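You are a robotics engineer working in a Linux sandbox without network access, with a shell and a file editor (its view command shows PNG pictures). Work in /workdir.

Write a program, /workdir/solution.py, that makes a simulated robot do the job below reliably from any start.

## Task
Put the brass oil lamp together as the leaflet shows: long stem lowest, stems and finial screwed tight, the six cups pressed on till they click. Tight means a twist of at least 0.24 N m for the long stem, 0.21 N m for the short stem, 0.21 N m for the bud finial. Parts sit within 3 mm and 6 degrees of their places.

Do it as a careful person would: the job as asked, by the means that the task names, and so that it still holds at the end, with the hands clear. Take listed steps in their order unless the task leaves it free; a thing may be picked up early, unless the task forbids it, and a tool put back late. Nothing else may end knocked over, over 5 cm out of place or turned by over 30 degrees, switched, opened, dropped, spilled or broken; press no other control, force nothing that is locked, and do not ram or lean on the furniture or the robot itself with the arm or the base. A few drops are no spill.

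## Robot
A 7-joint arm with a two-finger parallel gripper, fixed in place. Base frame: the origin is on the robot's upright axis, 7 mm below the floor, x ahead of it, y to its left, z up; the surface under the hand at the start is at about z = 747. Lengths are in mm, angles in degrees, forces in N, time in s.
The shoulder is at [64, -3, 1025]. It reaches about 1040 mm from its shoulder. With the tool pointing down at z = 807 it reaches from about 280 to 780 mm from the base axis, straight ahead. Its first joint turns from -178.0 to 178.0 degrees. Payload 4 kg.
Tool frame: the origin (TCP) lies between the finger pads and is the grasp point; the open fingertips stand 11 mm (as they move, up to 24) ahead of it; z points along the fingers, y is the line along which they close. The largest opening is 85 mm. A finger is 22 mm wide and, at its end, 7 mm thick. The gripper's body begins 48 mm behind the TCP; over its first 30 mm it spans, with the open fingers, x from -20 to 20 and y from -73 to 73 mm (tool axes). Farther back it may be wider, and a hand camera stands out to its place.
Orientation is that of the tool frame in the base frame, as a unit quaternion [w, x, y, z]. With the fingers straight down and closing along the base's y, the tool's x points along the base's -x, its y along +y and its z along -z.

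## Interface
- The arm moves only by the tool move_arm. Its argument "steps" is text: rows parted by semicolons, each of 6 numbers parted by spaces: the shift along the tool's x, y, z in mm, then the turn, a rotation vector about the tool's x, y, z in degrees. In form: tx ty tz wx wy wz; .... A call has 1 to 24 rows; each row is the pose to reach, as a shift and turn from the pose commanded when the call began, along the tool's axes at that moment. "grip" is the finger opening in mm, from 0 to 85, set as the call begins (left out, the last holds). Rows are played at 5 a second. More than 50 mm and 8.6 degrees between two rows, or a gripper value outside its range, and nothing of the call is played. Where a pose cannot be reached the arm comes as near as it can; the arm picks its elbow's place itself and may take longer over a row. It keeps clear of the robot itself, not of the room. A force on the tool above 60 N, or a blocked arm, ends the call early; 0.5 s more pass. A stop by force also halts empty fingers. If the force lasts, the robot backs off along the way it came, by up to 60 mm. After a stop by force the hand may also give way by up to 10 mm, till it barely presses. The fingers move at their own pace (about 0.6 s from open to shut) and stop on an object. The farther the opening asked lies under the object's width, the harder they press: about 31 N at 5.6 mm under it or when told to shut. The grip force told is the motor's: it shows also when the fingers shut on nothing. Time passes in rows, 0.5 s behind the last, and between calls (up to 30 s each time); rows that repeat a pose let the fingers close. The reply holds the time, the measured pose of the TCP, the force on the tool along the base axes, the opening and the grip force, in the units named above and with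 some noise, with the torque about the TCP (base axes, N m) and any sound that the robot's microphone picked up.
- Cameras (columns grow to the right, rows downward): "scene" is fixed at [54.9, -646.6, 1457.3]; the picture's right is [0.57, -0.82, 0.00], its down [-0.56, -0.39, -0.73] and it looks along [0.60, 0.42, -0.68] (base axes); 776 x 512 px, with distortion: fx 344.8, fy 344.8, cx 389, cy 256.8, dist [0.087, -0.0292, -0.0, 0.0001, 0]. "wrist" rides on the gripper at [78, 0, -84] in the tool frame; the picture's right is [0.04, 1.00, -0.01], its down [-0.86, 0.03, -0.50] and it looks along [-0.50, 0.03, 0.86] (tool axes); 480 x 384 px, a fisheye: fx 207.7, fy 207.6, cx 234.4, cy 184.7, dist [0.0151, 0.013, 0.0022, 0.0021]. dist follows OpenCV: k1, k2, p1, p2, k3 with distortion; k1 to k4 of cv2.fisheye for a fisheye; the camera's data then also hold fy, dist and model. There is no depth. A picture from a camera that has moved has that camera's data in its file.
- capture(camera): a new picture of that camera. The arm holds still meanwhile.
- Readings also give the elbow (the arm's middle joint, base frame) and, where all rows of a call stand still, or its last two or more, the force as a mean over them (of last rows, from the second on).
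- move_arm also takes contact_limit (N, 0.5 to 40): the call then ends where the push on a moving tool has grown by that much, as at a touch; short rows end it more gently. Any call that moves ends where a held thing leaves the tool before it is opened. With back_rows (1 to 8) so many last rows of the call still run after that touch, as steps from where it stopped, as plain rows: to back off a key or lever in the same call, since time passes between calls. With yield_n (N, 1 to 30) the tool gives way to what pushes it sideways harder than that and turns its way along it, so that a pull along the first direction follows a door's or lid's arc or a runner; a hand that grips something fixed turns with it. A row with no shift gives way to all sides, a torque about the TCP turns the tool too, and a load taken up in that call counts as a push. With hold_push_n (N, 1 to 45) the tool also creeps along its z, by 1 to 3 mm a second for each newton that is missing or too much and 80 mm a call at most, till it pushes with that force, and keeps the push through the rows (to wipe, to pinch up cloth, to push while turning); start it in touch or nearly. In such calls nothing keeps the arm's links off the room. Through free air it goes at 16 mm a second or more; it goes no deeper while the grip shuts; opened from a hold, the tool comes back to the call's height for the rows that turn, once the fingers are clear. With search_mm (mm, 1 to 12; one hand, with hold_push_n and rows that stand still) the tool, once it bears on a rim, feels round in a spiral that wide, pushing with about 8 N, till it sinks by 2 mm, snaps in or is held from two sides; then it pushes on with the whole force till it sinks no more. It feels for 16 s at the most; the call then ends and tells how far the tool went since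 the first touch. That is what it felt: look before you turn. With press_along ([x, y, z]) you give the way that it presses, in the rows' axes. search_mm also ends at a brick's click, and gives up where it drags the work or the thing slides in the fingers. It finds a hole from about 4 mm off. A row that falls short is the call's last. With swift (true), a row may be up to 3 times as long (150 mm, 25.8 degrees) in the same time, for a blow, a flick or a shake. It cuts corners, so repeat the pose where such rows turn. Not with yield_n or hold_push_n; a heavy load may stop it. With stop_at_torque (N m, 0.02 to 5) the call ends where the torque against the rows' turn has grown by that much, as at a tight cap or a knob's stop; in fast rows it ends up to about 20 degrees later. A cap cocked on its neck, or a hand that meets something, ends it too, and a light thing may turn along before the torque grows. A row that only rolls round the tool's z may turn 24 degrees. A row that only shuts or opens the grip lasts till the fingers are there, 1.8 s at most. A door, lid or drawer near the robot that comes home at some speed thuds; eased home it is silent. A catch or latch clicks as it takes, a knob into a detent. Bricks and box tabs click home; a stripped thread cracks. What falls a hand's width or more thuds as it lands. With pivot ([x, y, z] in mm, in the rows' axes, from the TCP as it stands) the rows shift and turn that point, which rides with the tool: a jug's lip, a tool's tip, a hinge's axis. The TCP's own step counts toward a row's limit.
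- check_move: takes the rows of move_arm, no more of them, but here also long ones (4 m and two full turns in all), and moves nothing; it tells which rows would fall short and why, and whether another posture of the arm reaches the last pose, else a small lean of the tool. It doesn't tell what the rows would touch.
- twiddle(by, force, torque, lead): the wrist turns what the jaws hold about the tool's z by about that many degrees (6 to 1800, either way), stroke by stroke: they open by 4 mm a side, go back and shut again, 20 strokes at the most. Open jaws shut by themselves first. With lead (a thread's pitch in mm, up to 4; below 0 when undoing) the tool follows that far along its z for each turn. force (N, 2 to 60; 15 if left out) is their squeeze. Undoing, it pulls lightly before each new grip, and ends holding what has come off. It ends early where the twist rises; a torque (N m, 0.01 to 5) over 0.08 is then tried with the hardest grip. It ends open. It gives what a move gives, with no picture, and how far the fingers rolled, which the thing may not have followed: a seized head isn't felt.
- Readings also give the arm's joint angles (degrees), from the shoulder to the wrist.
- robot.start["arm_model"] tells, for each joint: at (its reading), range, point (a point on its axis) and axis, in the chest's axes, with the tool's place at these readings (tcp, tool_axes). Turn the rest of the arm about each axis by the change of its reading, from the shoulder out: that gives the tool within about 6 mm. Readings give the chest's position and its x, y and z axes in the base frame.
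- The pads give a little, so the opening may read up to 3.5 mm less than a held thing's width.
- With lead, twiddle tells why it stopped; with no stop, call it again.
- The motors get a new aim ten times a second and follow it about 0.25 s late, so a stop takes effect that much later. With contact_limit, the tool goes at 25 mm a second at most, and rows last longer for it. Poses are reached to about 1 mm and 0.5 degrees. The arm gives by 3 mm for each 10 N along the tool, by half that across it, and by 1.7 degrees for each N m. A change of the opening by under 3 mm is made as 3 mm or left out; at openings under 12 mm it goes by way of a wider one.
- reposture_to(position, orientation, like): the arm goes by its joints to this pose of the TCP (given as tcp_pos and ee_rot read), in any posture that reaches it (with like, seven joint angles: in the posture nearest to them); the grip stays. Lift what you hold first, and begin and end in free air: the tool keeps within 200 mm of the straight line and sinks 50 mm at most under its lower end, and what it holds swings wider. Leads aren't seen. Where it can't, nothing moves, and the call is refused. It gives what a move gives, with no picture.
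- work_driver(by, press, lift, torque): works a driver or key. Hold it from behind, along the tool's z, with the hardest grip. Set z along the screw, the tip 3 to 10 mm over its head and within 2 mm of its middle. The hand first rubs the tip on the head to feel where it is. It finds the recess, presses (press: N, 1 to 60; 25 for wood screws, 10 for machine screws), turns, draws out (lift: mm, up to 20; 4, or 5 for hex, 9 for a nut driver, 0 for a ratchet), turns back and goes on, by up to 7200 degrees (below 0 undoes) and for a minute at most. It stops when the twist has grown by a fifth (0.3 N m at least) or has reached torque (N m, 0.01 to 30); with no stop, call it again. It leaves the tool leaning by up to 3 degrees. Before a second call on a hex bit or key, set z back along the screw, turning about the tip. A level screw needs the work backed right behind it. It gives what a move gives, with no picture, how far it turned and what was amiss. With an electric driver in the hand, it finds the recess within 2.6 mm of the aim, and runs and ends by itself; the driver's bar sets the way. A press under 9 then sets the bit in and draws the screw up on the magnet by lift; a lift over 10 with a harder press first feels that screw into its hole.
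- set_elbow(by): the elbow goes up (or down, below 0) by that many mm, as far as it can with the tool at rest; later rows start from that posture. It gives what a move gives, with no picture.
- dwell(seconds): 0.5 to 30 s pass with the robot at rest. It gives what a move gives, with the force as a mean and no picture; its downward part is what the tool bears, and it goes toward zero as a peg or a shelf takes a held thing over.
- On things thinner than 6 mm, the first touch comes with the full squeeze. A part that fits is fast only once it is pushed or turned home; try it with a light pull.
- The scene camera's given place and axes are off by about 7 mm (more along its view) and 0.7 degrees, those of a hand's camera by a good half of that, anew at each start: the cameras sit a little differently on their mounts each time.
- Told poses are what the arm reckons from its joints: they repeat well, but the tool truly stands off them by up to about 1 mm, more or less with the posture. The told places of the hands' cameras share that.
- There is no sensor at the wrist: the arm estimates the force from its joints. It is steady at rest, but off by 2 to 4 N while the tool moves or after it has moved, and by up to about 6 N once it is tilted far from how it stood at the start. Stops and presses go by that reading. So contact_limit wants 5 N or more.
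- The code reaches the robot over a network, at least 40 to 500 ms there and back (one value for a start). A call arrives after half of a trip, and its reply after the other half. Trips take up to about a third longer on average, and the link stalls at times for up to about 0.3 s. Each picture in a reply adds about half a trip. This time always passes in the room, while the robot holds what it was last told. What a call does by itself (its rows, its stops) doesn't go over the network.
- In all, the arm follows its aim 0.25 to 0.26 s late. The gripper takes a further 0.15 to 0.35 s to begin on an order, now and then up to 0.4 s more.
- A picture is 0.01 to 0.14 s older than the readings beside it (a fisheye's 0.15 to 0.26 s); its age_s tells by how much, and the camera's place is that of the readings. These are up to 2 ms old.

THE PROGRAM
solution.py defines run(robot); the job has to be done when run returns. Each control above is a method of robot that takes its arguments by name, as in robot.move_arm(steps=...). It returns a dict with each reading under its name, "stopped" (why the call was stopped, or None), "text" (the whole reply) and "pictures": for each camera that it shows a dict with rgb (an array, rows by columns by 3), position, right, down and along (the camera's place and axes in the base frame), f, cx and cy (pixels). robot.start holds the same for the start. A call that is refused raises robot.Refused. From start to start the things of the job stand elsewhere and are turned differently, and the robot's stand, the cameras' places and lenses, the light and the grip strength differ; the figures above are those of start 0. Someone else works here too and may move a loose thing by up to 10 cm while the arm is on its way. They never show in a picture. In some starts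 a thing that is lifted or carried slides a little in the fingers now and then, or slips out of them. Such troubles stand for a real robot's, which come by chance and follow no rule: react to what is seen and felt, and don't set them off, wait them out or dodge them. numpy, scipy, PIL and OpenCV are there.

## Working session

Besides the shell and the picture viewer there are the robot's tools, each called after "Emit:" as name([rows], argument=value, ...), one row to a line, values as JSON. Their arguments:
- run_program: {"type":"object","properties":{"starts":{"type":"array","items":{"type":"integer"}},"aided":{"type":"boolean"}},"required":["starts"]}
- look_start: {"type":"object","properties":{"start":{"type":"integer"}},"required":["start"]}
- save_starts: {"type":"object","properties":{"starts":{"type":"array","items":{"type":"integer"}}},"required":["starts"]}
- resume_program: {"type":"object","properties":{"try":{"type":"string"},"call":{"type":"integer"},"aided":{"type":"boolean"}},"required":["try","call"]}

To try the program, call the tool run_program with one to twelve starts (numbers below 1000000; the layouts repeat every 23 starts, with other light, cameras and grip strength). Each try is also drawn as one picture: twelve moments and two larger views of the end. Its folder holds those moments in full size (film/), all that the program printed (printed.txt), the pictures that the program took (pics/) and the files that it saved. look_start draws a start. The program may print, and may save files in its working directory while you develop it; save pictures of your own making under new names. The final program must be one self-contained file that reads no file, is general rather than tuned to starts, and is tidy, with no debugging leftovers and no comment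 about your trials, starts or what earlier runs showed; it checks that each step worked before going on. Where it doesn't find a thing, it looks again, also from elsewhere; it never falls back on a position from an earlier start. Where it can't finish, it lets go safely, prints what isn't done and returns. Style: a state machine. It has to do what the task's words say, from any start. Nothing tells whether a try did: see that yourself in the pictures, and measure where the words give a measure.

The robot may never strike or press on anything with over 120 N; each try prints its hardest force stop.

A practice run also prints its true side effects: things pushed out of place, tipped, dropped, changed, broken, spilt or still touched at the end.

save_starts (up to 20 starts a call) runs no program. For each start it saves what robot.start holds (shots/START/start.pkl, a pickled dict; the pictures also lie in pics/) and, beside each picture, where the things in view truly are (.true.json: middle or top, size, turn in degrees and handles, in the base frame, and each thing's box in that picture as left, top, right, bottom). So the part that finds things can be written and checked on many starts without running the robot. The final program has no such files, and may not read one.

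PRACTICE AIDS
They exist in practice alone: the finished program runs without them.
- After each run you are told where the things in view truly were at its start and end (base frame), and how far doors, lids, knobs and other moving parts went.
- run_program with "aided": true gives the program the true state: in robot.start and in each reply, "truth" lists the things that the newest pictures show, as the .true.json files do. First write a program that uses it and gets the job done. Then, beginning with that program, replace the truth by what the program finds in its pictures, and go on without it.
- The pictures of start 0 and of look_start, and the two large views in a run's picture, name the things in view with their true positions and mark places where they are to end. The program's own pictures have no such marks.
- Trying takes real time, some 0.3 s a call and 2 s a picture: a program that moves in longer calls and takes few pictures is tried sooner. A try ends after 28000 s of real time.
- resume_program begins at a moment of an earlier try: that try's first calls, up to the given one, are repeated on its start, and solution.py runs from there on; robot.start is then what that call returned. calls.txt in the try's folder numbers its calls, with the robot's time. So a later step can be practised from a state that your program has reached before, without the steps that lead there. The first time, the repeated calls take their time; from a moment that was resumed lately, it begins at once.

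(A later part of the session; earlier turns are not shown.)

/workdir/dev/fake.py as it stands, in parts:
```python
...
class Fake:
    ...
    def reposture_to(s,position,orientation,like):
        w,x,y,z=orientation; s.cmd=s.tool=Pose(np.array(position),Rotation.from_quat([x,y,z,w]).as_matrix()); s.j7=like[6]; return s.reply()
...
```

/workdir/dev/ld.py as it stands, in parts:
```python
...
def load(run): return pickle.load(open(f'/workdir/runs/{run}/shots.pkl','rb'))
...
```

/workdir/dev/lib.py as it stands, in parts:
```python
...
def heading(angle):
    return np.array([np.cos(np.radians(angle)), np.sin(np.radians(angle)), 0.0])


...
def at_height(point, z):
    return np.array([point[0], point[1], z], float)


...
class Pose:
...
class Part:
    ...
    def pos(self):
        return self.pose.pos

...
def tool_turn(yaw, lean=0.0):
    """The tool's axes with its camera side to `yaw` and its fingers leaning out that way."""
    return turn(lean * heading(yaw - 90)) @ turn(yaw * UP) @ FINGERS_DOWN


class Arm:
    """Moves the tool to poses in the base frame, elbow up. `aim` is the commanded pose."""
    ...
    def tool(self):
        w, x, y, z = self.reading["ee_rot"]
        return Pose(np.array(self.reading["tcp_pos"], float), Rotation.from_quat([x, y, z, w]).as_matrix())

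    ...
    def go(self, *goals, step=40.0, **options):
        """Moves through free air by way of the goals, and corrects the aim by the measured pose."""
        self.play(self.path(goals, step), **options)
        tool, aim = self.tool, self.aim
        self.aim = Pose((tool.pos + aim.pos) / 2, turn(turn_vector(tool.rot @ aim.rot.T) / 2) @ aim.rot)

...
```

```bash
cd /workdir && cat src/e_plan.py && cat dev/log.py && cat dev/sol.sh
```

```text
# --------------------------------------------------------------------------- planning

@dataclass
class Grasp:
    pose: Pose
    width: float        # of the part between the pads
    rest: np.ndarray    # how the part is turned when it is set down from this grasp
    rough: bool         # the part may swing round as the fingers shut

    @property
    def opening(self):
        return min(self.width + 15, 85.0)


class Planner:
    """Chooses grasps, free places and ways that keep the arm and what it holds clear of the rest."""

    LAMP_RANGE = (410.0, 520.0)     # from the shoulder, so that all round and over the lamp is in reach
    PART_RANGE = (400.0, 660.0)     # where the hand can take a part straight from above
    LYING_RANGE = (520.0, 680.0)    # where it can lean both ways, to stand a part up
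    LAMP_ROOM = 155.0               # radius that the finished lamp and a hand beside it need
    MARGIN = 20.0
    BACK_LEAN = -42.0               # the farthest that the hand leans with its camera toward the table

    def __init__(self, arm, bench):
        self.arm, self.bench, self.eye = arm, bench, bench.eye

    def clearance(self, tool, opening, points):
        return min(hand_clearance(tool, opening, points), self.arm.link_clearance(tool, points))

    def headroom(self, tool, opening):
        """How high the gripper's body and the camera are over the table."""
        return tool.to_outer(box_corners(hand_boxes(opening)[6:]))[..., 2].min() - self.eye.table

    @staticmethod
    def reach_round(point, width, bite, room, rot):
        """The pose with that point between the pads, in by `bite` unless the fingers would sink over `room` below it."""
        slope, steepness = abs(rot[2, 0]), -rot[2, 2]
        aside = np.clip(6 - (room - 11 * slope) / steepness, 0, 6)
        bite = min(bite, (room - (11 - aside) * slope) / steepness)
        return Pose(point + rot @ [aside, 0, bite - fingertip(width)], rot)

    def grasps(self, part):
        """The ways to take the part, each with how well it is liked."""
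        eye, grip, axis = self.eye, part.grip, part.pose.rot[:, 2]
        point, width = eye.points(part, grip.height * UP), grip.width * eye.scale
        bite, room = abs(grip.height - np.array([grip.fingertips, grip.floor])) * eye.scale
        yaws, upright = self.arm.outward(point) + np.arange(-180, 180, 15), np.eye(3)
        if part.upturned:
            for yaw, lean in product(yaws, (0, 20, 40, 50)):
                pose = self.reach_round(point, width, bite, room, tool_turn(yaw, lean))
                yield lean / 3, Grasp(pose, width, tool_turn(yaw, self.BACK_LEAN) @ pose.rot.T @ part.pose.rot, False)
        elif part.lying:
            for side, lean in product((0, 180), (0, 15, 30, 40, 50, 55)):
                pose = self.reach_round(point, width, bite, point[2] - eye.table - 2.5,
                                        tool_turn(bearing(-axis) + side, lean))
                if side == 0 and lean - part.tilt > self.BACK_LEAN:
                    yield -abs(lean - 0.55 * part.tilt) / 3, Grasp(pose, width, upright, False)
                else:
                    yield -18 - lean / 10, Grasp(pose, width, part.pose.rot, False)
            middle = eye.middle(part)
            for yaw, lean in product(yaws, (0, 20, 35, 50)):
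                across = (eye.skin([part]) - middle) @ heading(yaw + 90)
                point, width = middle + (across.min() + across.max()) / 2 * heading(yaw + 90), np.ptp(across)
                if width < 80:
                    pose = self.reach_round(point, width, 20, middle[2] - eye.table - 2.5, tool_turn(yaw, lean))
                    skew = abs(wrap(yaw - bearing(axis), 90))
                    yield -24 - lean / 10 - skew / 8, Grasp(pose, width, part.pose.rot, True)
        else:
            slant = Pose(point, turn(turn_onto(UP, axis)))
            for yaw, lean in product(yaws[3:-2], (0, 12, 20, 25, 30, 35, 40, 45, 50, 55)):
                pose = slant @ self.reach_round(np.zeros(3), width, bite, room, tool_turn(yaw, lean))
                yield -lean / 3 - 4 * (lean > 0), Grasp(pose, width, upright, False)

    def grasp(self, part):
        """The best way to take the part: straight from above where there is reach and room for that."""
        arm, points, best, best_rating = self.arm, self.bench.obstacles(part), None, -np.inf
        for liking, grasp in sorted(self.grasps(part), key=lambda pair: -pair[0]):
            pose, lean = grasp.pose, np.linalg.norm(turn_onto(-UP, grasp.pose.rot[:, 2]))
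            if (liking + 12 > best_rating and arm.reaches(pose) and arm.reaches(self.hover(pose, part))
                    and self.headroom(pose, grasp.opening) > 6):
                room = min(self.clearance(pose.shifted(z * UP), grasp.opening, points) for z in (0, 20, 40, 60))
                strain = 6 * (not arm.reaches(pose, spare=14 + 0.6 * lean)) + abs(arm.yaw(pose)) / 60
                rating = min(room, 12) + 6 * min(room - 3, 0) + liking - strain
                if rating > best_rating and room > -8:
                    best, best_rating = grasp, rating
        if best is None:
            raise Trouble(f"the {part.kind.name} is out of reach")
        return best

    def hover(self, grasp, part):
        """The pose over the grasp in which the fingertips are clear of the part's top."""
        return Pose(at_height(grasp.pos, self.eye.skin([part])[:, 2].max() + 42), grasp.rot)

    def straight(self, part):
        """Tells whether the part stands where it can be taken straight from above."""
        return part.tilt < 1 and self.grasp(part).pose.rot[2, 2] < -0.999

    def placing(self, held, target, liking=lambda pose: 0.0):
        """The best tool pose that holds the part at the target, spun about the upright as needed."""
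        arm, points, rated = self.arm, self.bench.obstacles(held.part), []
        middle = self.eye.middle(Part(held.part.kind, target))
        for spin in range(0, 360, 6):
            pose = Pose(middle, turn(spin * UP)) @ target.shifted(-middle) @ held.in_hand.inverse()
            if arm.reaches(pose) and arm.reaches(pose.shifted(40 * UP)) and self.headroom(pose, arm.opening) > 4:
                room = min(self.clearance(pose.shifted(z * UP), arm.opening + 10, points) for z in (-7, 20, 45))
                rated.append((min(room, 12) + liking(pose) - abs(arm.yaw(pose)) / 150, pose))
        if not rated:
            raise Trouble(f"the place for the {held.part.kind.name} is out of reach")
        return max(rated, key=lambda pair: pair[0])[1]

    def hindrance(self, kind, place, site):
        """How far a part at that place reaches into the foot's way to the site, or into the lamp's room there."""
        foot, scale = self.bench.lamp.pos[:2], self.eye.scale
        place, way = place[..., :2] - foot, site[..., :2] - foot
        along = np.clip((place * way).sum(-1) / ((way * way).sum(-1) + 1e-9), 0, 1)
        in_the_way = (FOOT.radius + kind.radius) * scale + 10 - np.linalg.norm(place - along[..., None] * way, axis=-1)
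        room = 0 if kind in (PAN, LONG, RING) else self.LAMP_ROOM * scale
        return np.maximum(in_the_way, room - np.linalg.norm(place - way, axis=-1))

    def best_spot(self, costs, radius, ranges):
        """The spot of least cost within the ranges that has that radius of cloth round it."""
        spots, room = self.bench.spots, self.bench.spot_room
        reach = np.linalg.norm((spots - self.arm.shoulder)[:, :2], axis=1)
        costs = (costs + 100 * np.abs(reach - np.clip(reach, *ranges))
                 + 40 * np.maximum(radius - room, 0) + 4 * np.maximum(radius + 50 - room, 0))
        return at_height(spots[np.argmin(costs)], self.eye.table)

    def lamp_site(self):
        """Where to build the lamp: a place to which the foot slides with the fewest parts set aside."""
        spots = self.bench.spots
        costs = 0.3 * np.linalg.norm(spots - self.bench.lamp.pos, axis=1)
        for part in self.bench.loose:
            costs += (100 if self.straight(part) else 20) * (self.hindrance(part.kind, part.pos, spots) > -5)
        return self.best_spot(costs, self.LAMP_ROOM * self.eye.scale, self.LAMP_RANGE)

    def free_place(self, part, lamp_site, upright):
        """A place near the part where it is clear of the other parts and of the lamp."""
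        spots, scale = self.bench.spots, self.eye.scale
        radius = part.spread * scale + (35 if upright else 55)
        lack = 2 * np.maximum(self.hindrance(part.kind, spots, lamp_site) + 35, 0)
        for other in self.bench.others(part):
            gaps = np.linalg.norm((spots - self.eye.middle(other))[:, :2], axis=1) - other.spread * scale
            lack += np.maximum(radius - gaps, 0)
        costs = np.linalg.norm((spots - part.pos)[:, :2], axis=1) + 30 * lack
        return self.best_spot(costs, radius, self.PART_RANGE if upright else self.LYING_RANGE)

    def way(self, goal, opening, held=None):
        """Corners of a way to the goal that goes over what stands about, no higher than need be.

        An end that lies under the lamp's branches is left or reached from the side.
        """
        arm, start = self.arm, self.arm.aim
        points = self.bench.obstacles(held and held.part)
        tree = cKDTree(points)

        def room(pose):
            gap = self.clearance(pose, opening, points)
            if held:
                load = (pose @ held.in_hand).to_outer(self.eye.scale * held.part.kind.skin[::2])
                gap = min(gap, tree.query(load, distance_upper_bound=40)[0].min())
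            return gap

        def clear(pose):
            margin = min(self.MARGIN, *(least + level_distance(pose.pos, end) / 3 for end, least in ends))
            return arm.reaches(pose, spare=4) and self.headroom(pose, opening) > 8 and room(pose) >= margin

        ends = [(end.pos, min(room(end) - 3, 8)) for end in (start, goal)]
        for offsets in ((0, 0), (0, 60), (60, 0), (0, 120), (120, 0), (90, 90)):
            first, last = (end.shifted(offset * heading(bearing(end.pos - self.bench.lamp.pos)))
                           for end, offset in zip((start, goal), offsets))
            for z in np.arange(min(start.pos[2], goal.pos[2]), self.eye.table + 420, 15):
                raised = [arm.drawn_in(Pose(at_height(end.pos, z), end.rot)) for end in (first, last) if z > end.pos[2]]
                corners = [first] * (offsets[0] > 0) + raised + [last] * (offsets[1] > 0) + [goal]
                if all(map(clear, arm.path(corners, 15))):
                    return corners
        raise Trouble("there is no clear way")




import pickle,time
LOOSEN=False; DRILL=0; OVER=False; DROP=0.0; LIMIT=2200
np.set_printoptions(precision=1, suppress=True, linewidth=200)
def run(robot):
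    j=Job(robot); L=open('log.txt','w'); shots=[]; last={}
    def say(*a): print('%6.1f'%j.arm.reading['t'],*a,file=L,flush=True)
    cap=robot.capture
    class R:
        Refused=robot.Refused
        def capture(s,camera): r=cap(camera=camera); last['T']=r.get('truth'); return r
    j.robot=R(); P=lambda p:(p.pos,p.rot)
    def err(part,pose=None):
        T=[t for t in last['T'] or [] if t['name']==part.kind.name.replace('lamp foot','lamp').replace('lamp','lamp foot')]
        if not T: return ''
        p=Part(part.kind,pose or part.pose); c=j.eye.middle(p) if part.kind.name!='lamp' else p.pos+34*j.eye.scale*UP
        t=min(T,key=lambda t:np.linalg.norm(c-t['centre'])); s=f"err(tool) {(c-t['centre'])@j.arm.tool.rot} tilt {t['tilt']}"
        if part.kind.name=='lamp' and j.free_pegs: s+=' yaw err %s'%[round(wrap(bearing(p.pose.rot@j.free_pegs[0])-t['yaw'],60),1) for t in last['T'] if t['name']=='branch ring']
        return s
    look=j.look
    def look2():
        v=look(); b=j.bench
        shots.append(dict(png=cv2.imencode('.png',v.lens['rgb'])[1],lens={k:x for k,x in v.lens.items() if k!='rgb'},tool=P(v.tool),opening=j.arm.opening,state=last['s'],T=last['T'],shared=j.eye.shared.copy(),t=j.arm.reading['t'],
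            held=j.held and (j.held.part.kind.name,P(j.held.in_hand)),target=j.target and (j.target.kind.name,P(j.target.pose)),loose=[(p.kind.name,P(p.pose)) for p in b.loose],lamp=b.lamp and (P(b.lamp.pose),[(q.profile[1:-1],P(q.pose)) for q in b.lamp.kind.pieces],b.lamp.kind.spokes)))
        return v
    j.look=look2
    fol=j.bench.follow
    def fol2(views,part,*a,**k):
        p0=part.pos; r=fol(views,part,*a,**k); say('   follow #%d'%(len(shots)-1),part.kind.name,r,'moved',part.pos-p0,'sup %.2f'%j.eye.support(views,part),err(part)); return r
    j.bench.follow=fol2
    ch=j.check_hold
    def ch2(*a):
        e=err(j.held.part,j.arm.tool@j.held.in_hand); r=ch(*a); say('   hold #%d'%(len(shots)-1),r,e,'' if r else 'then '+err(j.held.part)); return r
    j.check_hold=ch2
    ro=j.arm.roll
    def ro2(*a,**k): r=ro(*a,**k); say('   roll',a,r); return r
    j.arm.roll=ro2
    lo=j.arm.creep
    def lo2(to,**k): r=lo(to,**k); say('   lower',r,j.arm.tool.pos,'above %.1f'%(j.arm.tool.pos[2]-to),j.arm.force); return r
    j.arm.creep=lo2
    pr=j.arm.press
    def pr2(*a,**k): p0=j.arm.tool.pos; r=pr(*a,**k); say('   press',j.arm.tool.pos-p0,'aim',j.arm.aim.pos-p0,'F',j.arm.force,r); return r
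    j.arm.press=pr2
    pl=j.arm.play
    def pl2(*a,**k):
        try: return pl(*a,**k)
        finally:
            h=[l for l in j.arm.reading['text'].split('\n') if l.startswith('heard')]
            if h: say('   ',h,j.arm.tool.pos)
    j.arm.play=pl2
    tw=j.arm.twiddle
    def tw2(*a): r=tw(*a); say('   twiddle',r,j.arm.reading.get('fingers rolled'),j.arm.reading['stopped'],j.arm.tool.pos); return r
    j.arm.twiddle=tw2
    for st in State:
        if st is not State.END:
            def wrapf(f,st=st):
                def g():
                    last['s']=st.name
                    try: o=f()
                    except Exception as e: say(st.name,'TROUBLE',e,j.arm.tool.pos,'open',j.arm.opening); raise
                    if st is State.CHOOSE: say('==',j.target and j.target.kind.name,j.fitting,o.name)
                    else: say(st.name,j.arm.coordinates(j.arm.tool),'open',j.arm.opening,'j3,7',j.arm.reading['joint angles'][2::4])
                    if st in(State.FIND_FOOT,State.SURVEY): say('   missing',[k.name for k in j.missing()],'lying',[(p.kind.name,round(p.tilt),j.eye.middle(p)) for p in j.bench.loose if p.tilt>1],'truly',[(t['name'],t['tilt'],t['centre']) for t in last['T'] or [] if t['tilt']>2 and t['name']!='leaflet'],'#%d'%len(shots))
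                    return o
                return g
            setattr(j,st.name.lower(),wrapf(getattr(j,st.name.lower())))
    def loosen():
        a=j.arm; lamp=j.bench.lamp
        def Y(): j.look(); d={t['name']:t['yaw'] for t in last['T']}; y=[d.get(n,np.nan) for n in('lamp foot','long stem','short stem','bud finial')]; return [y[0]]+[int(wrap(q)) for q in np.nan_to_num(np.diff(y))]
        f=Part(FINIAL,Pose(j.eye.top(lamp)-FINIAL.height*j.eye.scale*UP)); g=j.plan.reach_round(j.eye.points(f,24*UP),28,21,21,tool_turn(a.outward(f.pos)-50))
        j.travel(j.plan.hover(g,f),45); a.settle(g.shifted(30*UP)); a.creep(g.pos[2]+1); say('loosen',Y(),a.twist); a.grip(0)
        if OVER:
            a.clicked=False; a.press(16); ro(-45,step=-8)
            for F,n in ((16,28),(26,14),(38,14)):
                a.ease(); a.grip(40); a.go(Pose(a.aim.pos,tool_turn(a.outward(f.pos)+30))); say('over base',[ro(2) for _ in range(5)]); a.grip(0); a.press(F,give=2)
                for _ in range(n): t=ro(3); say('over',F,t,round(a.force[2]),round(a.tool.pos[2],1),Y())
        for F in (0,10,20,35)*LOOSEN:
            a.clicked=False; a.press(F); tw=[ro(-3,step=-8) for _ in range(6)]; say('loosen',F,tw,Y())
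        a.ease(); a.grip(45); a.rise(70)
    def guard(f):
        def g(*a,**k):
            if j.arm.reading['t']>LIMIT: raise RuntimeError('too long')
            return f(*a,**k)
        return g
    j.arm.creep=guard(j.arm.creep)
    rng=np.random.default_rng(int(abs(robot.start['tcp_pos'][0]*1000+robot.start['tcp_pos'][1]*10))); st8={}
    pl3=j.arm.play
    def pl4(poses,**k):
        h=j.held
        if h is None or h.part is j.bench.lamp or k or last['s'] not in('PICK','ALIGN','SET_DOWN'): return pl3(poses,**k)
        if st8.get('h') is not h:
            st8.update(h=h,left=rng.uniform(20,170) if rng.random()<DROP*(1 if h.part.tilt<1 else .2) else 1e9)
        at=j.arm.aim.pos
        for i,p in enumerate(poses):
            st8['left']-=np.linalg.norm(p.pos-at); at=p.pos
            if st8['left']<0:
                pl3(poses[:i+1]); a=j.arm; q=a.aim
                if not h.part.kind.radius>40:
                    w=rng.uniform(0,7.5)*heading(rng.uniform(0,360)); qs=[Pose(q.pos,turn(n*w)@q.rot) for n in (1,2,3)]
                    if j.plan.headroom(qs[-1],60)>10 and a.reaches(qs[-1]) and j.plan.clearance(qs[-1],60,j.bench.obstacles(h.part))>5: pl3(qs)
                pl3([a.aim]*3,grip=min(85.,a.opening+14)); j.held=None; a.go(q); j.held=h; pl3([a.aim],grip=0.)
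                say('DROPPED',h.part.kind.name,'from',round(q.pos[2]-j.eye.table)); raise Trouble('test drop')
        return pl3(poses,**k)
    if DROP: j.arm.play=pl4; j.MOST_TROUBLES=45; j.MOST_PICKS=200
    if OVER:
        ch0=j.choose; j.choose=lambda: ch0() if j.to_stack else State.WITHDRAW
    if DRILL:
        j.MOST_TROUBLES=99; j.MOST_PICKS=200; todo=[DISH,RING,PAN,DISH,LONG,RING,PAN,DISH,SHORT,RING,PAN,FINIAL,CUP,DISH,RING,PAN,CUP,CUP][:DRILL]; ch0=j.choose; cnt=[0]
        def ch1():
            last['s']='CHOOSE'; b=j.bench
            if j.lamp_in_doubt or (j.missing() and j.missing()!=j.given_up_on): return State.SURVEY
            if level_distance(b.lamp.pos,j.lamp_site)>25: return ch0()
            bad=[p for p in b.loose if p.tilt>1 or p.pos[2]>j.eye.table+3]; cnt[0]+=1
            if bad and cnt[0]<8: j.target,j.fitting=max(bad,key=lambda p:p.kind.hole),False
            else:
                while todo and not [p for p in b.loose if p.kind is todo[0]]: todo.pop(0)
                if not todo or cnt[0]>12: return State.WITHDRAW
                j.target=[p for p in b.loose if p.kind is todo[0]][0]; j.fitting=j.plan.straight(j.target)
                if j.fitting and j.target.kind is DISH and len(todo)>DRILL-9:
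                    todo.pop(0); cnt[0]=0; a=j.arm; p=j.target; out=a.outward(p.pos); pt=j.eye.points(p,11.5*UP)
                    G=[j.plan.reach_round(pt,55,9,12,tool_turn(out+y,45)) for y in range(-90,91,15)]
                    g=max((g for g in G if a.reaches(g)),key=lambda g:j.plan.clearance(g,72,b.obstacles(p)))
                    j.travel(j.plan.hover(g,p),72); a.creep(g.pos[2],step=5.); a.grip(0); j.held=Held(p,a.tool.inverse()@p.pose,Grasp(g,55,np.eye(3),False)); a.rise(130)
                    c=at_height(j.plan.free_place(p,j.lamp_site,True),j.eye.table+135); out=a.outward(c)
                    Q=[Pose(c,tool_turn(out+y,-85)) for y in range(-180,180,15)]
                    q=max((q for q in Q if a.reaches(q)),key=lambda q:min(j.plan.clearance(q,72,b.obstacles(p)),40)-abs(a.yaw(q))/50)
                    j.travel(q); a.grip(75); j.held=None; a.rise(60); a.go(Pose(a.aim.pos,tool_turn(bearing(q.rot[:,1])+90))); say('DROPPED flipped dish'); raise Trouble('test flip')
            say('==',j.target.kind.name,j.fitting); return State.PICK
        def al1():
            last['s']='ALIGN'; a=j.arm; h=j.held; todo.pop(0); cnt[0]=0
            O=[p for p in j.bench.others(h.part) if 380<a.range_of(p.pos)<680]; o=O[rng.integers(len(O))]
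            c=j.eye.middle(o)+rng.uniform(.25,.9)*(h.part.kind.radius+o.kind.radius)*heading(rng.uniform(0,360)); P_=j.bench.obstacles(h.part)
            z=P_[np.linalg.norm((P_-c)[:,:2],axis=1)<h.part.kind.radius+25][:,2].max()+rng.uniform(25,70)+h.in_hand.pos[2]
            j.travel(a.drawn_in(Pose(at_height(c,z),tool_turn(a.outward(c))))); a.grip(a.opening+14); a.grip(0); say('DROPPED',h.part.kind.name,'on',o.kind.name); raise Trouble('test drop')
        j.choose,j.align=ch1,al1
    try:
        j.run()
        if last['T'] and not j.to_stack and (LOOSEN or OVER): loosen()
    finally: pickle.dump(shots,open('shots.pkl','wb'))
#!/bin/bash
cd /workdir; bash dev/mk.sh; cat dev/lib.py dev/log.py > solution.py; echo "$1" >> solution.py; python3 -c "import ast;ast.parse(open('solution.py').read())"
```

```bash
cd /workdir && ls runs/034_start65 && grep -n "TROUBLE" runs/034_start65/log.txt | head -3 && N=$(grep -n "TROUBLE" runs/034_start65/log.txt | head -1 | cut -d: -f1) && sed -n "$((N-22)),$((N+14))p" runs/034_start65/log.txt | cut -c1-260
```

```text
calls.txt
film
film.png
log.txt
pics
printed.txt
shots.pkl
solution.py
86: 357.9 SET_DOWN TROUBLE test drop [677.  218.8 818.6] open 0.0
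143: 596.6 ALIGN TROUBLE test drop [465.4 160.3 909.3] open 0.0
197: 951.5 ALIGN TROUBLE test drop [584.3 159.3 867.8] open 0.0
 289.3 == branch ring False PICK
 293.4    follow #27 branch ring True moved [-0.3 -0.9  0. ] sup 0.70 err(tool) [ 0.5 -0.5 -1.8] tilt 0
 296.5    lower False [731.3 530.6 780.9] above -1.3 [ 1.5 -0.5  0.2]
 300.1 PICK [856.   38.3 807.    0.4 -34.9   0.4] open 26.7 j3,7 [-3.5, -1.5]
 305.5    hold #29 True err(tool) [ 0.7 -0.3 -1.4] tilt 0 
 309.7    lower True [384.2 463.4 781.8] above 14.2 [ 0.7 -3.  -2.5]
 312.4 SET_DOWN [565.   55.  810.    0.3 -34.7   0.7] open 37.2 j3,7 [1.4, -6.1]
 312.4 == branch ring True PICK
 314.5    follow #30 branch ring True moved [0.7 1.1 0. ] sup 0.72 err(tool) [-0.1 -0.3 -1.8] tilt 0
 317.3    lower False [391.  470.8 780.4] above -0.3 [ 0.7 -1.   0.2]
 320.4 PICK [575.3  55.  805.4  -0.3   0.2  -0. ] open 26.7 j3,7 [-5.2, -3.7]
 324.3    follow #32 lamp True moved [1.  0.5 0. ] sup 0.85 err(tool) [-0.3 -0.5 -1.3] tilt 0
 324.3    hold #32 True err(tool) [ 0.1  0.2 -1.1] tilt 0 
 329.6 ALIGN [522.9  34.1 948.1  -0.3   0.1   1.6] open 26.7 j3,7 [0.7, 2.0]
 334.2    lower True [493.2 293.2 907.4] above 8.2 [-1.  -0.8 -1.5]
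 337.2 INSERT [523.2  34.1 907.4  -0.3   0.1   1.6] open 26.7 j3,7 [1.8, 2.5]
 339.9 LET_GO [523.8  34.2 937.5  -0.3  -0.3   1.6] open 38.4 j3,7 [1.7, 2.4]
 339.9 == oil cup False PICK
 343.7    follow #33 oil cup True moved [-0.2  0.   0. ] sup 1.00 err(tool) [-0.1 -0.9 -1.7] tilt 0
 346.7    lower False [794.5 260.5 783.3] above -0.3 [ 0.2 -0.2 -0.6]
 350.3 PICK [778.7  19.5 808.9   0.3 -20.    0. ] open 42.4 j3,7 [4.0, 2.6]
 357.9 DROPPED oil cup from 69
 357.9 SET_DOWN TROUBLE test drop [677.  218.8 818.6] open 0.0
 361.6 RECOVER [654.5  19.5 845.    0.3 -20.2  -0. ] open 10.8 j3,7 [2.8, 3.6]
 372.2    follow #38 oil cup True moved [-0.   0.8  0. ] sup 0.97 err(tool) [-0.4 -1.4 -1.5] tilt 0
 372.2    follow #38 oil cup True moved [-0.4  0.2  0. ] sup 0.96 err(tool) [-0.1 -0.6 -1.5] tilt 0
 372.2    follow #38 oil cup True moved [-0.1  0.8  0. ] sup 0.97 err(tool) [ 0.1 -1.  -1.5] tilt 0
 372.2 SURVEY [509.3  19.6 950.9  -0.   -0.1   0.1] open 84.8 j3,7 [9.5, 4.7]
 372.2    missing [] lying [('oil cup', 63, array([671.7, 262.1, 767. ]))] truly [('oil cup', 62, [672.0, 262.0, 765.0])] #39
 372.2 == short stem False PICK
 378.3    follow #39 short stem True moved [-0.1 -1.1  0. ] sup 0.98 err(tool) [-0.4 -0.1 -1.6] tilt 0
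 384.4    lower False [439.5 591.1 799.7] above -0.7 [ 0.4 -1.8  0.4]
 387.5 PICK [702.7  57.3 825.5  -0.  -11.8   0. ] open 28.8 j3,7 [0.3, 0.3]
 388.9    hold #41 True err(tool) [-0.3 -1.1 -1.7] tilt 0 
 393.1    lower True [419.  548.6 800.4] above 14.3 [ 0.4 -1.2 -1.3]
 396.2 SET_DOWN [654.7  56.8 869.3   0.1 -12.2   0.5] open 40.5 j3,7 [-0.5, 0.4]
 396.2 == oil cup False PICK
```

```bash
cd /workdir && awk '$1>1120 && $1<1185' runs/034_start65/log.txt | cut -c1-230; echo; grep -n "" runs/034_start65/calls.txt | awk -F'[ :]+' '{print}' | grep -E "t ?=? ?11[4-7][0-9]" | cut -c1-250 | head -30; head -3 runs/034_start65/calls.txt | cut -c1-300
```

```text
1121.7     ['heard: thud'] [551.9  77.9 893. ]
1124.7 DROPPED oil cup from 144
1124.7 ALIGN TROUBLE test drop [551.9  78.4 893.1] open 0.0
1128.3 RECOVER [498.5   9.1 902.7  -0.    0.1  24.6] open 10.8 j3,7 [-40.6, 1.9]
1139.0 SURVEY [ 352.8    9.1 1068.2   -0.1   -0.2   -0.3] open 85.0 j3,7 [-44.1, -7.6]
1139.0    missing [] lying [('oil cup', 180, array([512.5, 117.5, 763.5]))] truly [] #90
1139.0 == oil cup False PICK
1144.4    follow #90 oil cup True moved [ 0.8 -1.3  0. ] sup 1.00 
1147.1    lower False [507.5 106.6 790.9] above 0.2 [ 1.8 -2.1  0.6]
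1150.3 PICK [459.4  13.3 815.7  36.3 -34.2  46.6] open 23.7 j3,7 [-57.5, 73.2]
1160.1    hold #92 True err(tool) [ 1.6 -0.1 -2.1] tilt 88 
1163.7 SET_DOWN TROUBLE stopped in row 6: the arm was blocked (forearm on something outside); the commanded pose is now the measured one [601.3 142.  808.6] open 23.7
1169.4 RECOVER [554.4  14.6 869.3 -31.7  24.5  50.9] open 34.4 j3,7 [62.5, -119.5]
1173.5 SURVEY TROUBLE a pose was out of the arm's reach [ 584.2  125.1 1031.1] open 84.8
1176.5 RECOVER [ 537.5   13.3 1040.4   -5.6    4.1  -34.2] open 84.8 j3,7 [108.5, -175.3]
1178.4 SURVEY TROUBLE a pose was out of the arm's reach [ 583.1  123.6 1040.1] open 84.8
1181.2 RECOVER [ 535.4   13.2 1049.1   -5.3    3.7  -33.6] open 84.8 j3,7 [107.3, -175.1]
1183.1 SURVEY TROUBLE a pose was out of the arm's reach [ 581.3  122.6 1049.6] open 84.8

1 0.1 s capture
2 8.6 s reposture_to
3 9.5 s move_arm
```

```bash
cd /workdir && for r in 034_start68 034_start64; do N=$(grep -n "TROUBLE a pose" runs/$r/log.txt | head -1 | cut -d: -f1); echo $r; sed -n "$((N-16)),$((N+8))p" runs/$r/log.txt | cut -c1-230; done
```

```text
034_start68
 921.4 SURVEY [377.9 -31.8 900.2   0.1  -0.2   0.5] open 85.0 j3,7 [-101.9, 113.5]
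 921.4    missing [] lying [] truly [] #122
 921.4 == crown dish True PICK
 927.4    follow #122 crown dish True moved [-0.2 -0.4  0. ] sup 0.70 err(tool) [ 0.5  0.1 -1.4] tilt 0
 930.3    lower False [ 499.4 -216.1  771.9] above -0.0 [-0.6 -0.1  2.5]
 933.5 PICK [489.7 -26.3 797.1   0.3  -0.1  30.2] open 58.9 j3,7 [-53.2, 169.4]
 940.6 DROPPED crown dish from 82
 940.6 ALIGN TROUBLE test drop [ 516.3 -176.5  831.3] open 0.0
 943.5 RECOVER [489.1 -21.1 841.8  -0.2  -0.1  36.9] open 10.8 j3,7 [-87.1, 162.9]
 956.5    follow #127 oil cup True moved [ 0.1 -0.4  0. ] sup 0.94 err(tool) [-0.1 -0.3 -1.2] tilt 0
 956.5 SURVEY [343.8 -21.2 899.8  -0.1  -0.1   0.4] open 85.0 j3,7 [-101.8, 110.9]
 956.5    missing [] lying [] truly [] #128
 956.5 == crown dish True PICK
 963.1    follow #128 crown dish True moved [-1.  -0.6  0. ] sup 0.94 err(tool) [-0.6 -0.3 -1.4] tilt 0
 966.0    lower False [ 508.4 -190.6  771.6] above -0.3 [ 1.7 -1.1  1. ]
 969.2 PICK [487.7 -23.  796.7  -0.    0.1   0. ] open 58.9 j3,7 [-38.8, 148.7]
 972.2 ALIGN TROUBLE a pose was out of the arm's reach [545.6 -12.4 957.5] open 58.9
 976.4 RECOVER TROUBLE a pose was out of the arm's reach [543.1 -10.9 976.9] open 58.9
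 980.3 RECOVER TROUBLE a pose was out of the arm's reach [541.7 -10.9 990.8] open 58.9
 984.2 RECOVER TROUBLE a pose was out of the arm's reach [ 540.6   -9.2 1005.5] open 58.9
 988.2 RECOVER TROUBLE a pose was out of the arm's reach [ 538.    -7.4 1019.6] open 58.9
 991.9 RECOVER TROUBLE a pose was out of the arm's reach [ 536.8   -6.5 1028.5] open 58.9
 995.6 RECOVER TROUBLE a pose was out of the arm's reach [ 535.2   -5.7 1037.7] open 58.9
 999.4 RECOVER TROUBLE a pose was out of the arm's reach [ 533.9   -4.8 1047.1] open 58.9
1003.1 RECOVER TROUBLE a pose was out of the arm's reach [ 532.5   -3.3 1056.4] open 58.9
034_start64
1288.8    hold #129 True err(tool) [-1.6 -0.1 -0.4] tilt 0 
1294.2 ALIGN [588.5  41.4 915.2   0.1  -0.1  39.1] open 39.2 j3,7 [41.8, -121.2]
1296.7    lower True [501.2 387.2 901.4] above 14.1 [-1.7 -2.1 -0.6]
1301.2    lower True [501.5 387.2 897.3] above 10.0 [-0.6 -0.5  1. ]
1304.1 INSERT [587.3  41.3 897.3   0.1  -0.1  39.1] open 39.2 j3,7 [41.9, -120.1]
1309.5     ['heard: snap'] [500.9 386.6 895.7]
1309.5    press [-0.6 -0.5 -1.6] aim [ -3.6  -2.8 -25.1] F [-4.2 -2.  35.7] True
1311.2 PRESS [586.6  41.3 895.7   0.5  -1.3  39.1] open 39.2 j3,7 [42.2, -119.1]
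1314.0 LET_GO [586.7  41.2 931.1   0.4  -1.3  39.2] open 50.0 j3,7 [43.3, -120.3]
1314.0 == oil cup True PICK
1319.3    follow #130 oil cup True moved [0.5 0.1 0. ] sup 0.58 err(tool) [-0.7  0.7 -0.6] tilt 0
1325.7    lower False [527.4 154.6 774.2] above 0.3 [-0.4 -0.6  0.1]
1329.2 PICK [492.1  18.3 799.4   0.1  -0.2   0.3] open 39.2 j3,7 [50.7, -141.1]
1336.1 DROPPED oil cup from 102
1336.1 ALIGN TROUBLE test drop [522.4 171.  841.5] open 0.0
1339.5 RECOVER [493.2  20.4 851.2  -0.   -0.3  13.5] open 10.8 j3,7 [50.3, -133.8]
1342.2 SURVEY TROUBLE a pose was out of the arm's reach [ 505.1  151.6 1027.7] open 84.8
1345.2 RECOVER [ 469.    18.7 1036.4    0.2   -0.3  -50.3] open 84.8 j3,7 [116.9, -175.2]
1359.3    follow #135 oil cup True moved [0.4 0.2 0. ] sup 1.00 err(tool) [-0.6 -0.6 -0.6] tilt 0
1359.3    follow #135 oil cup True moved [-0.1  0.7  0. ] sup 0.98 err(tool) [-0.3 -0.3 -0.6] tilt 0
1359.3 SURVEY [ 330.2   18.9 1036.     0.2    0.3   -0.2] open 84.8 j3,7 [56.0, -173.1]
1359.3    missing [] lying [('oil cup', 180, array([475.8, 227.9, 752.6]))] truly [('oil cup', 180, [477.0, 227.0, 752.0])] #136
1359.3 == oil cup False PICK
1365.4    follow #136 oil cup True moved [ 0.6 -1.1  0. ] sup 0.98 err(tool) [ 0.2 -0.5 -0.6] tilt 180
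1368.0    lower False [474.1 217.3 779.3] above -0.2 [ 0.5 -0.2  1.6]
```

```bash
cd /workdir && for r in 034_start68 034_start64 034_start65 034_start62 034_start67; do echo $r; grep "j3,7" runs/$r/log.txt | python3 -c "
import sys,re
prev=None
for l in sys.stdin:
    m=re.search(r'\[([^\]]*)\] open .* j3,7 \[(.*)\]',l)
    c=[float(x) for x in m.group(1).split()]; j=[float(x) for x in m.group(2).split(',')]
    dev=j[1]-c[5]
    if prev is not None and abs(dev-prev)>40 and abs(prev)<45: print('   ',pl.strip()[:150]); print(' ->',l.strip()[:150])
    prev=dev; pl=l
"; done; python3 - <<'E'
import pickle
s=pickle.load(open('/workdir/shots/0/start.pkl','rb'))
import numpy as np
np.set_printoptions(precision=2,suppress=True)
for k,v in s['arm_model'].items(): print(k,np.array(v) if not isinstance(v,str) else v)
E
```

```text
034_start68
    650.4 PICK [629.   -8.7 806.1 -15.2 -25.8 -30. ] open 42.8 j3,7 [30.3, -31.5]
 -> 661.9 SET_DOWN [617.3  -9.9 820.6 -27.  -19.4 123. ] open 54.4 j3,7 [3.6, 74.0]
    874.7 SURVEY [ 330.1   -6.6 1020.1    0.1   -0.2   -0.1] open 85.0 j3,7 [1.7, 0.4]
 -> 887.8 PICK [427.   -6.4 794.4 -35.2 -34.8 -45.3] open 58.9 j3,7 [61.7, -118.7]
034_start64
    195.0 PICK [684.3  10.4 797.5  -0.1  -0.1 -26.1] open 31.2 j3,7 [9.9, -22.3]
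 -> 208.8 SET_DOWN [550.5   3.2 813.5   0.2   0.2 178.8] open 42.4 j3,7 [44.6, -152.1]
    1079.0 SURVEY [ 455.9   28.3 1036.4    0.1   -0.1    0.1] open 84.8 j3,7 [2.2, 1.2]
 -> 1091.4 PICK [544.2  27.5 804.7  43.8 -24.2  60.9] open 23.2 j3,7 [-38.6, 120.4]
    1215.8 SURVEY [ 531.4   27.7 1036.3    0.    -0.    -0.2] open 85.0 j3,7 [15.3, 5.7]
 -> 1229.8 PICK [676.4  30.3 804.5  25.5 -43.3  30.2] open 22.8 j3,7 [-49.9, 90.1]
    1739.5 SURVEY [ 443.2   19.9 1036.     0.1   -0.2    0.1] open 84.8 j3,7 [-35.4, -12.0]
 -> 1751.5 PICK [509.9  17.6 805.  -25.4 -42.8 -30.7] open 22.4 j3,7 [-16.4, -166.5]
    1773.6 SURVEY [ 396.    14.5 1035.7    0.2    0.4   -0.1] open 85.0 j3,7 [-65.7, -23.7]
 -> 1785.7 PICK [516.8  17.6 794.6 -26.  -14.5 -60. ] open 39.2 j3,7 [-21.5, -130.2]
    1805.3 PICK [528.   15.2 799.    0.1   0.2  -0. ] open 38.4 j3,7 [-49.1, -34.5]
 -> 1822.6 ALIGN [ 460.2   39.2  914.9    0.1   -0.3 -142.1] open 38.4 j3,7 [19.9, -131.6]
034_start65
    965.5 SURVEY [ 402.9   17.  1068.4    0.1   -0.     0.1] open 85.0 j3,7 [-4.5, -0.7]
 -> 976.9 PICK [599.7  18.6 816.   25.3 -43.2  30.4] open 25.2 j3,7 [-53.8, 79.9]
    1150.3 PICK [459.4  13.3 815.7  36.3 -34.2  46.6] open 23.7 j3,7 [-57.5, 73.2]
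 -> 1169.4 RECOVER [554.4  14.6 869.3 -31.7  24.5  50.9] open 34.4 j3,7 [62.5, -119.5]
034_start62
    477.8 SURVEY [432.8  53.1 942.5  -0.1   0.1   0.3] open 85.0 j3,7 [-6.0, -2.3]
 -> 492.2 PICK [549.2  70.3 800.3 -45.3 -20.7 -65.2] open 27.6 j3,7 [21.8, -132.1]
    1154.7 SURVEY [ 443.7   22.8 1052.2    0.    -0.     0.1] open 85.0 j3,7 [38.1, 12.6]
 -> 1169.8 PICK [571.1  19.4 804.3  26.5 -14.3  61.3] open 39.9 j3,7 [5.8, 114.6]
034_start67
    1506.1 SURVEY [ 350.4   15.1 1046.3    0.1   -0.1   -0. ] open 84.8 j3,7 [4.1, 0.9]
 -> 1520.1 PICK [512.5  26.2 801.4  36.  -34.8  46. ] open 24.0 j3,7 [-54.7, 131.4]
    1552.9 SURVEY [ 398.    15.6 1046.4    0.1   -0.     0.1] open 85.0 j3,7 [35.4, 9.5]
 -> 1568.5 PICK [489.2  20.6 802.4  25.6 -42.9  30.8] open 24.0 j3,7 [20.1, 169.3]
at [  51.48   38.76   83.85   92.91  -38.67   83.81 -144.51]
range [[-175.  175.]
 [-126.  126.]
 [-175.  175.]
 [   2.  145.]
 [-175.  175.]
 [-117.  117.]
 [-175.  175.]]
point [[  60.     0.  -128.4]
 [  64.2   -3.3    0. ]
 [ 151.2   95.7  164.1]
 [ 235.8  203.1  324.1]
 [ 407.    86.9  298. ]
 [ 492.8   25.8  286.7]
 [ 492.9   25.6  119.2]]
axis [[ 0.    0.    1.  ]
 [-0.78  0.62  0.  ]
 [-0.39 -0.49 -0.78]
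 [ 0.4   0.67 -0.62]
 [-0.81  0.58  0.11]
 [ 0.58  0.81 -0.  ]
 [-0.    0.    1.  ]]
slides [False False False False False False False]
tcp [492.9  25.4 -22.8]
tool_axes [[-1.  0. -0.]
 [ 0.  1. -0.]
 [ 0. -0. -1.]]
```

```bash
cd /workdir && cat > dev/post.py <<'E'
import sys,re,glob
for r in sys.argv[1:]:
    n=0; side=0; worst=0; w3=0; flips=0; was=False
    try: L=open(r+'/log.txt').read().split('\n')
    except: continue
    for l in L:
        m=re.search(r'\[([^\]]*)\] open .* j3,7 \[(.*)\]',l)
        if not m: continue
        try: c=[float(x) for x in m.group(1).split()]; j=[float(x) for x in m.group(2).split(',')]
        except: continue
        if len(c)<6: continue
        lean=(c[3]**2+c[4]**2)**.5
        if ' PICK' in l and lean>25: n+=1; side+=abs(c[3])>15
        if lean<3:
            dev=abs((j[-1]-c[5]+180)%360-180); worst=max(worst,dev); w3=max(w3,abs(j[0]))
            flips+= dev>90 and not was; was=dev>90 or (was and dev>50)
    if n: print(r,'leaned picks',n,'sideways',side,'worst dev',round(worst),'j3',round(w3),'flips',flips)
E
python3 dev/post.py runs/02[2-9]* runs/03*
```

```text
runs/026_start26 leaned picks 1 sideways 0 worst dev 33 j3 60 flips 0
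runs/026_start29 leaned picks 1 sideways 0 worst dev 12 j3 24 flips 0
runs/026_start30 leaned picks 1 sideways 0 worst dev 21 j3 38 flips 0
runs/026_start33 leaned picks 1 sideways 0 worst dev 18 j3 33 flips 0
runs/026_start43 leaned picks 2 sideways 0 worst dev 17 j3 30 flips 0
runs/026_start8 leaned picks 3 sideways 0 worst dev 14 j3 29 flips 0
runs/027_start29 leaned picks 1 sideways 0 worst dev 30 j3 55 flips 0
runs/027_start33 leaned picks 3 sideways 1 worst dev 26 j3 48 flips 0
runs/027_start43 leaned picks 2 sideways 0 worst dev 26 j3 49 flips 0
runs/028_start46 leaned picks 2 sideways 0 worst dev 31 j3 55 flips 0
runs/028_start47 leaned picks 3 sideways 0 worst dev 27 j3 49 flips 0
runs/028_start48 leaned picks 2 sideways 0 worst dev 14 j3 30 flips 0
runs/028_start50 leaned picks 3 sideways 1 worst dev 51 j3 92 flips 0
runs/028_start51 leaned picks 1 sideways 0 worst dev 23 j3 43 flips 0
runs/028_start55 leaned picks 2 sideways 0 worst dev 29 j3 50 flips 0
runs/029_start33 leaned picks 2 sideways 0 worst dev 18 j3 34 flips 0
runs/029_start55 leaned picks 1 sideways 0 worst dev 13 j3 28 flips 0
runs/032_start57 leaned picks 12 sideways 8 worst dev 39 j3 72 flips 0
runs/032_start58 leaned picks 4 sideways 3 worst dev 24 j3 43 flips 0
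runs/032_start59 leaned picks 22 sideways 13 worst dev 173 j3 78 flips 1
runs/033_start60 leaned picks 14 sideways 6 worst dev 27 j3 46 flips 0
runs/033_start61 leaned picks 10 sideways 5 worst dev 40 j3 58 flips 0
runs/034_start62 leaned picks 4 sideways 2 worst dev 28 j3 39 flips 0
runs/034_start64 leaned picks 13 sideways 8 worst dev 173 j3 117 flips 1
runs/034_start65 leaned picks 5 sideways 4 worst dev 23 j3 47 flips 0
runs/034_start67 leaned picks 5 sideways 3 worst dev 21 j3 35 flips 0
runs/034_start68 leaned picks 3 sideways 2 worst dev 150 j3 102 flips 1
```

```bash
cd /workdir && cp solution.py /tmp/sol_backup.py && cat dev/lib.py > solution.py && cat >> solution.py <<'E'

def run(robot):
    np.set_printoptions(precision=1, suppress=True, linewidth=200)
    a=Arm(robot)
    def rep(goal,like):
        x, y, z, w = Rotation.from_matrix(goal.rot).as_quat()
        try:
            a.reading=robot.reposture_to(position=goal.pos.tolist(), like=like, orientation=[float(v) for v in (w, x, y, z)]); a.aim=a.tool
            print('ok',a.reading['t'],like,a.reading['joint angles'],a.tool.pos)
        except robot.Refused as e: print('refused',like,e)
    P=lambda r,z,lean=0:Pose(at_height(a.shoulder+r*heading(0),z),tool_turn(0,lean))
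    S=[0,25,0,90,0,60,0]; F=[0,25,0,90,170,-60,-170]
    rep(P(400,1080),S)
    rep(P(400,1080),F)
    rep(P(620,1250,60),S)
    rep(P(620,1250,60),[0,0,0,100,170,-10,-170])
    a.go(P(400,1080)); print(a.reading['joint angles'])
    rep(P(400,1080),S)
    rep(P(400,1080),S)
    print(a.reading['text'])
E
```

```text
(no output)
```

Emit:
run_program(starts=[0], aided=true)

```text
start 0: the program ran to its end; ended at 40 s after 7 calls; force stops 0; side effects: none; picture: runs/035_start0/film.png
truly, at the start (base frame, mm): lamp foot middle [622.0, 259.0, 779.0], turned -126.0 degrees; drip pan middle [565.0, 439.0, 755.0], turned -85.0 degrees; branch ring middle [777.0, 492.0, 755.0], turned -68.0 degrees; crown dish middle [770.0, 114.0, 755.0], turned -122.0 degrees; long stem middle [576.0, 679.0, 789.0], turned -133.0 degrees; short stem middle [734.0, 43.0, 782.0], turned -79.0 degrees; bud finial middle [554.0, 532.0, 773.0], turned -108.0 degrees; oil cup middle [584.0, 95.0, 760.0], turned -111.0 degrees; oil cup middle [430.0, 89.0, 760.0], turned -69.0 degrees; oil cup middle [521.0, -53.0, 760.0], turned -101.0 degrees; oil cup middle [664.0, 123.0, 760.0], turned -88.0 degrees; oil cup middle [645.0, 43.0, 760.0], turned -77.0 degrees; oil cup middle [734.0, -87.0, 760.0], turned -103.0 degrees
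truly, at the end (base frame, mm): lamp foot middle [622.0, 259.0, 779.0], turned -126.0 degrees; drip pan middle [565.0, 439.0, 755.0], turned -85.0 degrees; branch ring middle [777.0, 492.0, 755.0], turned -68.0 degrees; crown dish middle [770.0, 114.0, 755.0], turned -122.0 degrees; long stem middle [576.0, 679.0, 789.0], turned -133.0 degrees; short stem middle [734.0, 43.0, 782.0], turned -79.0 degrees; bud finial middle [554.0, 532.0, 773.0], turned -108.0 degrees; oil cup middle [584.0, 95.0, 760.0], turned -111.0 degrees; oil cup middle [430.0, 89.0, 760.0], turned -69.0 degrees; oil cup middle [521.0, -53.0, 760.0], turned -101.0 degrees; oil cup middle [664.0, 123.0, 760.0], turned -88.0 degrees; oil cup middle [645.0, 43.0, 760.0], turned -77.0 degrees; oil cup middle [734.0, -87.0, 760.0], turned -103.0 degrees
ok 8.0 [0, 25, 0, 90, 0, 60, 0] [-0.1, 12.2, 0.3, 86.3, -0.2, 81.5, 0.4] [ 459.9   -0.2 1079.9]
refused [0, 25, 0, 90, 170, -60, -170] it found no way there; nothing moved
ok 11.7 [0, 25, 0, 90, 0, 60, 0] [-0.3, 5.5, 0.0, 91.5, -0.7, 23.0, 0.7] [ 680.4   -0.3 1250.5]
ok 21.3 [0, 0, 0, 100, 170, -10, -170] [7.3, 5.1, 8.9, 92.1, 174.3, -22.7, -174.3] [ 679.4   -1.1 1250.2]
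[29.4, 13.3, 38.1, 87.2, 171.7, -82.4, -171.0]
refused [0, 25, 0, 90, 0, 60, 0] it found no way there; nothing moved
ok 40.0 [0, 25, 0, 90, 0, 60, 0] [-0.9, 12.3, -0.5, 86.2, -0.1, 81.6, 0.5] [ 459.6   -0.7 1080.4]
t: 40.0
tcp_pos: [459.6, -0.7, 1080.4]
ee_rot: [-0.002, 1.0, 0.001, -0.001]
contact_force: [-0.6, 2.6, -1.7]
ft_torque: [-0.42, 0.07, 0.04]
opening: 85.3
grasp_force: 0.0
joint angles: [-0.9, 12.3, -0.5, 86.2, -0.1, 81.6, 0.5]
elbow: [148.9, -7.1, 1436.0]
chest position: [-0.1, -0.1, 1024.7]
chest axes: [[1.0, 0.0, 0.0], [0.0, 1.0, 0.0], [0.0, 0.0, 1.0]]
```

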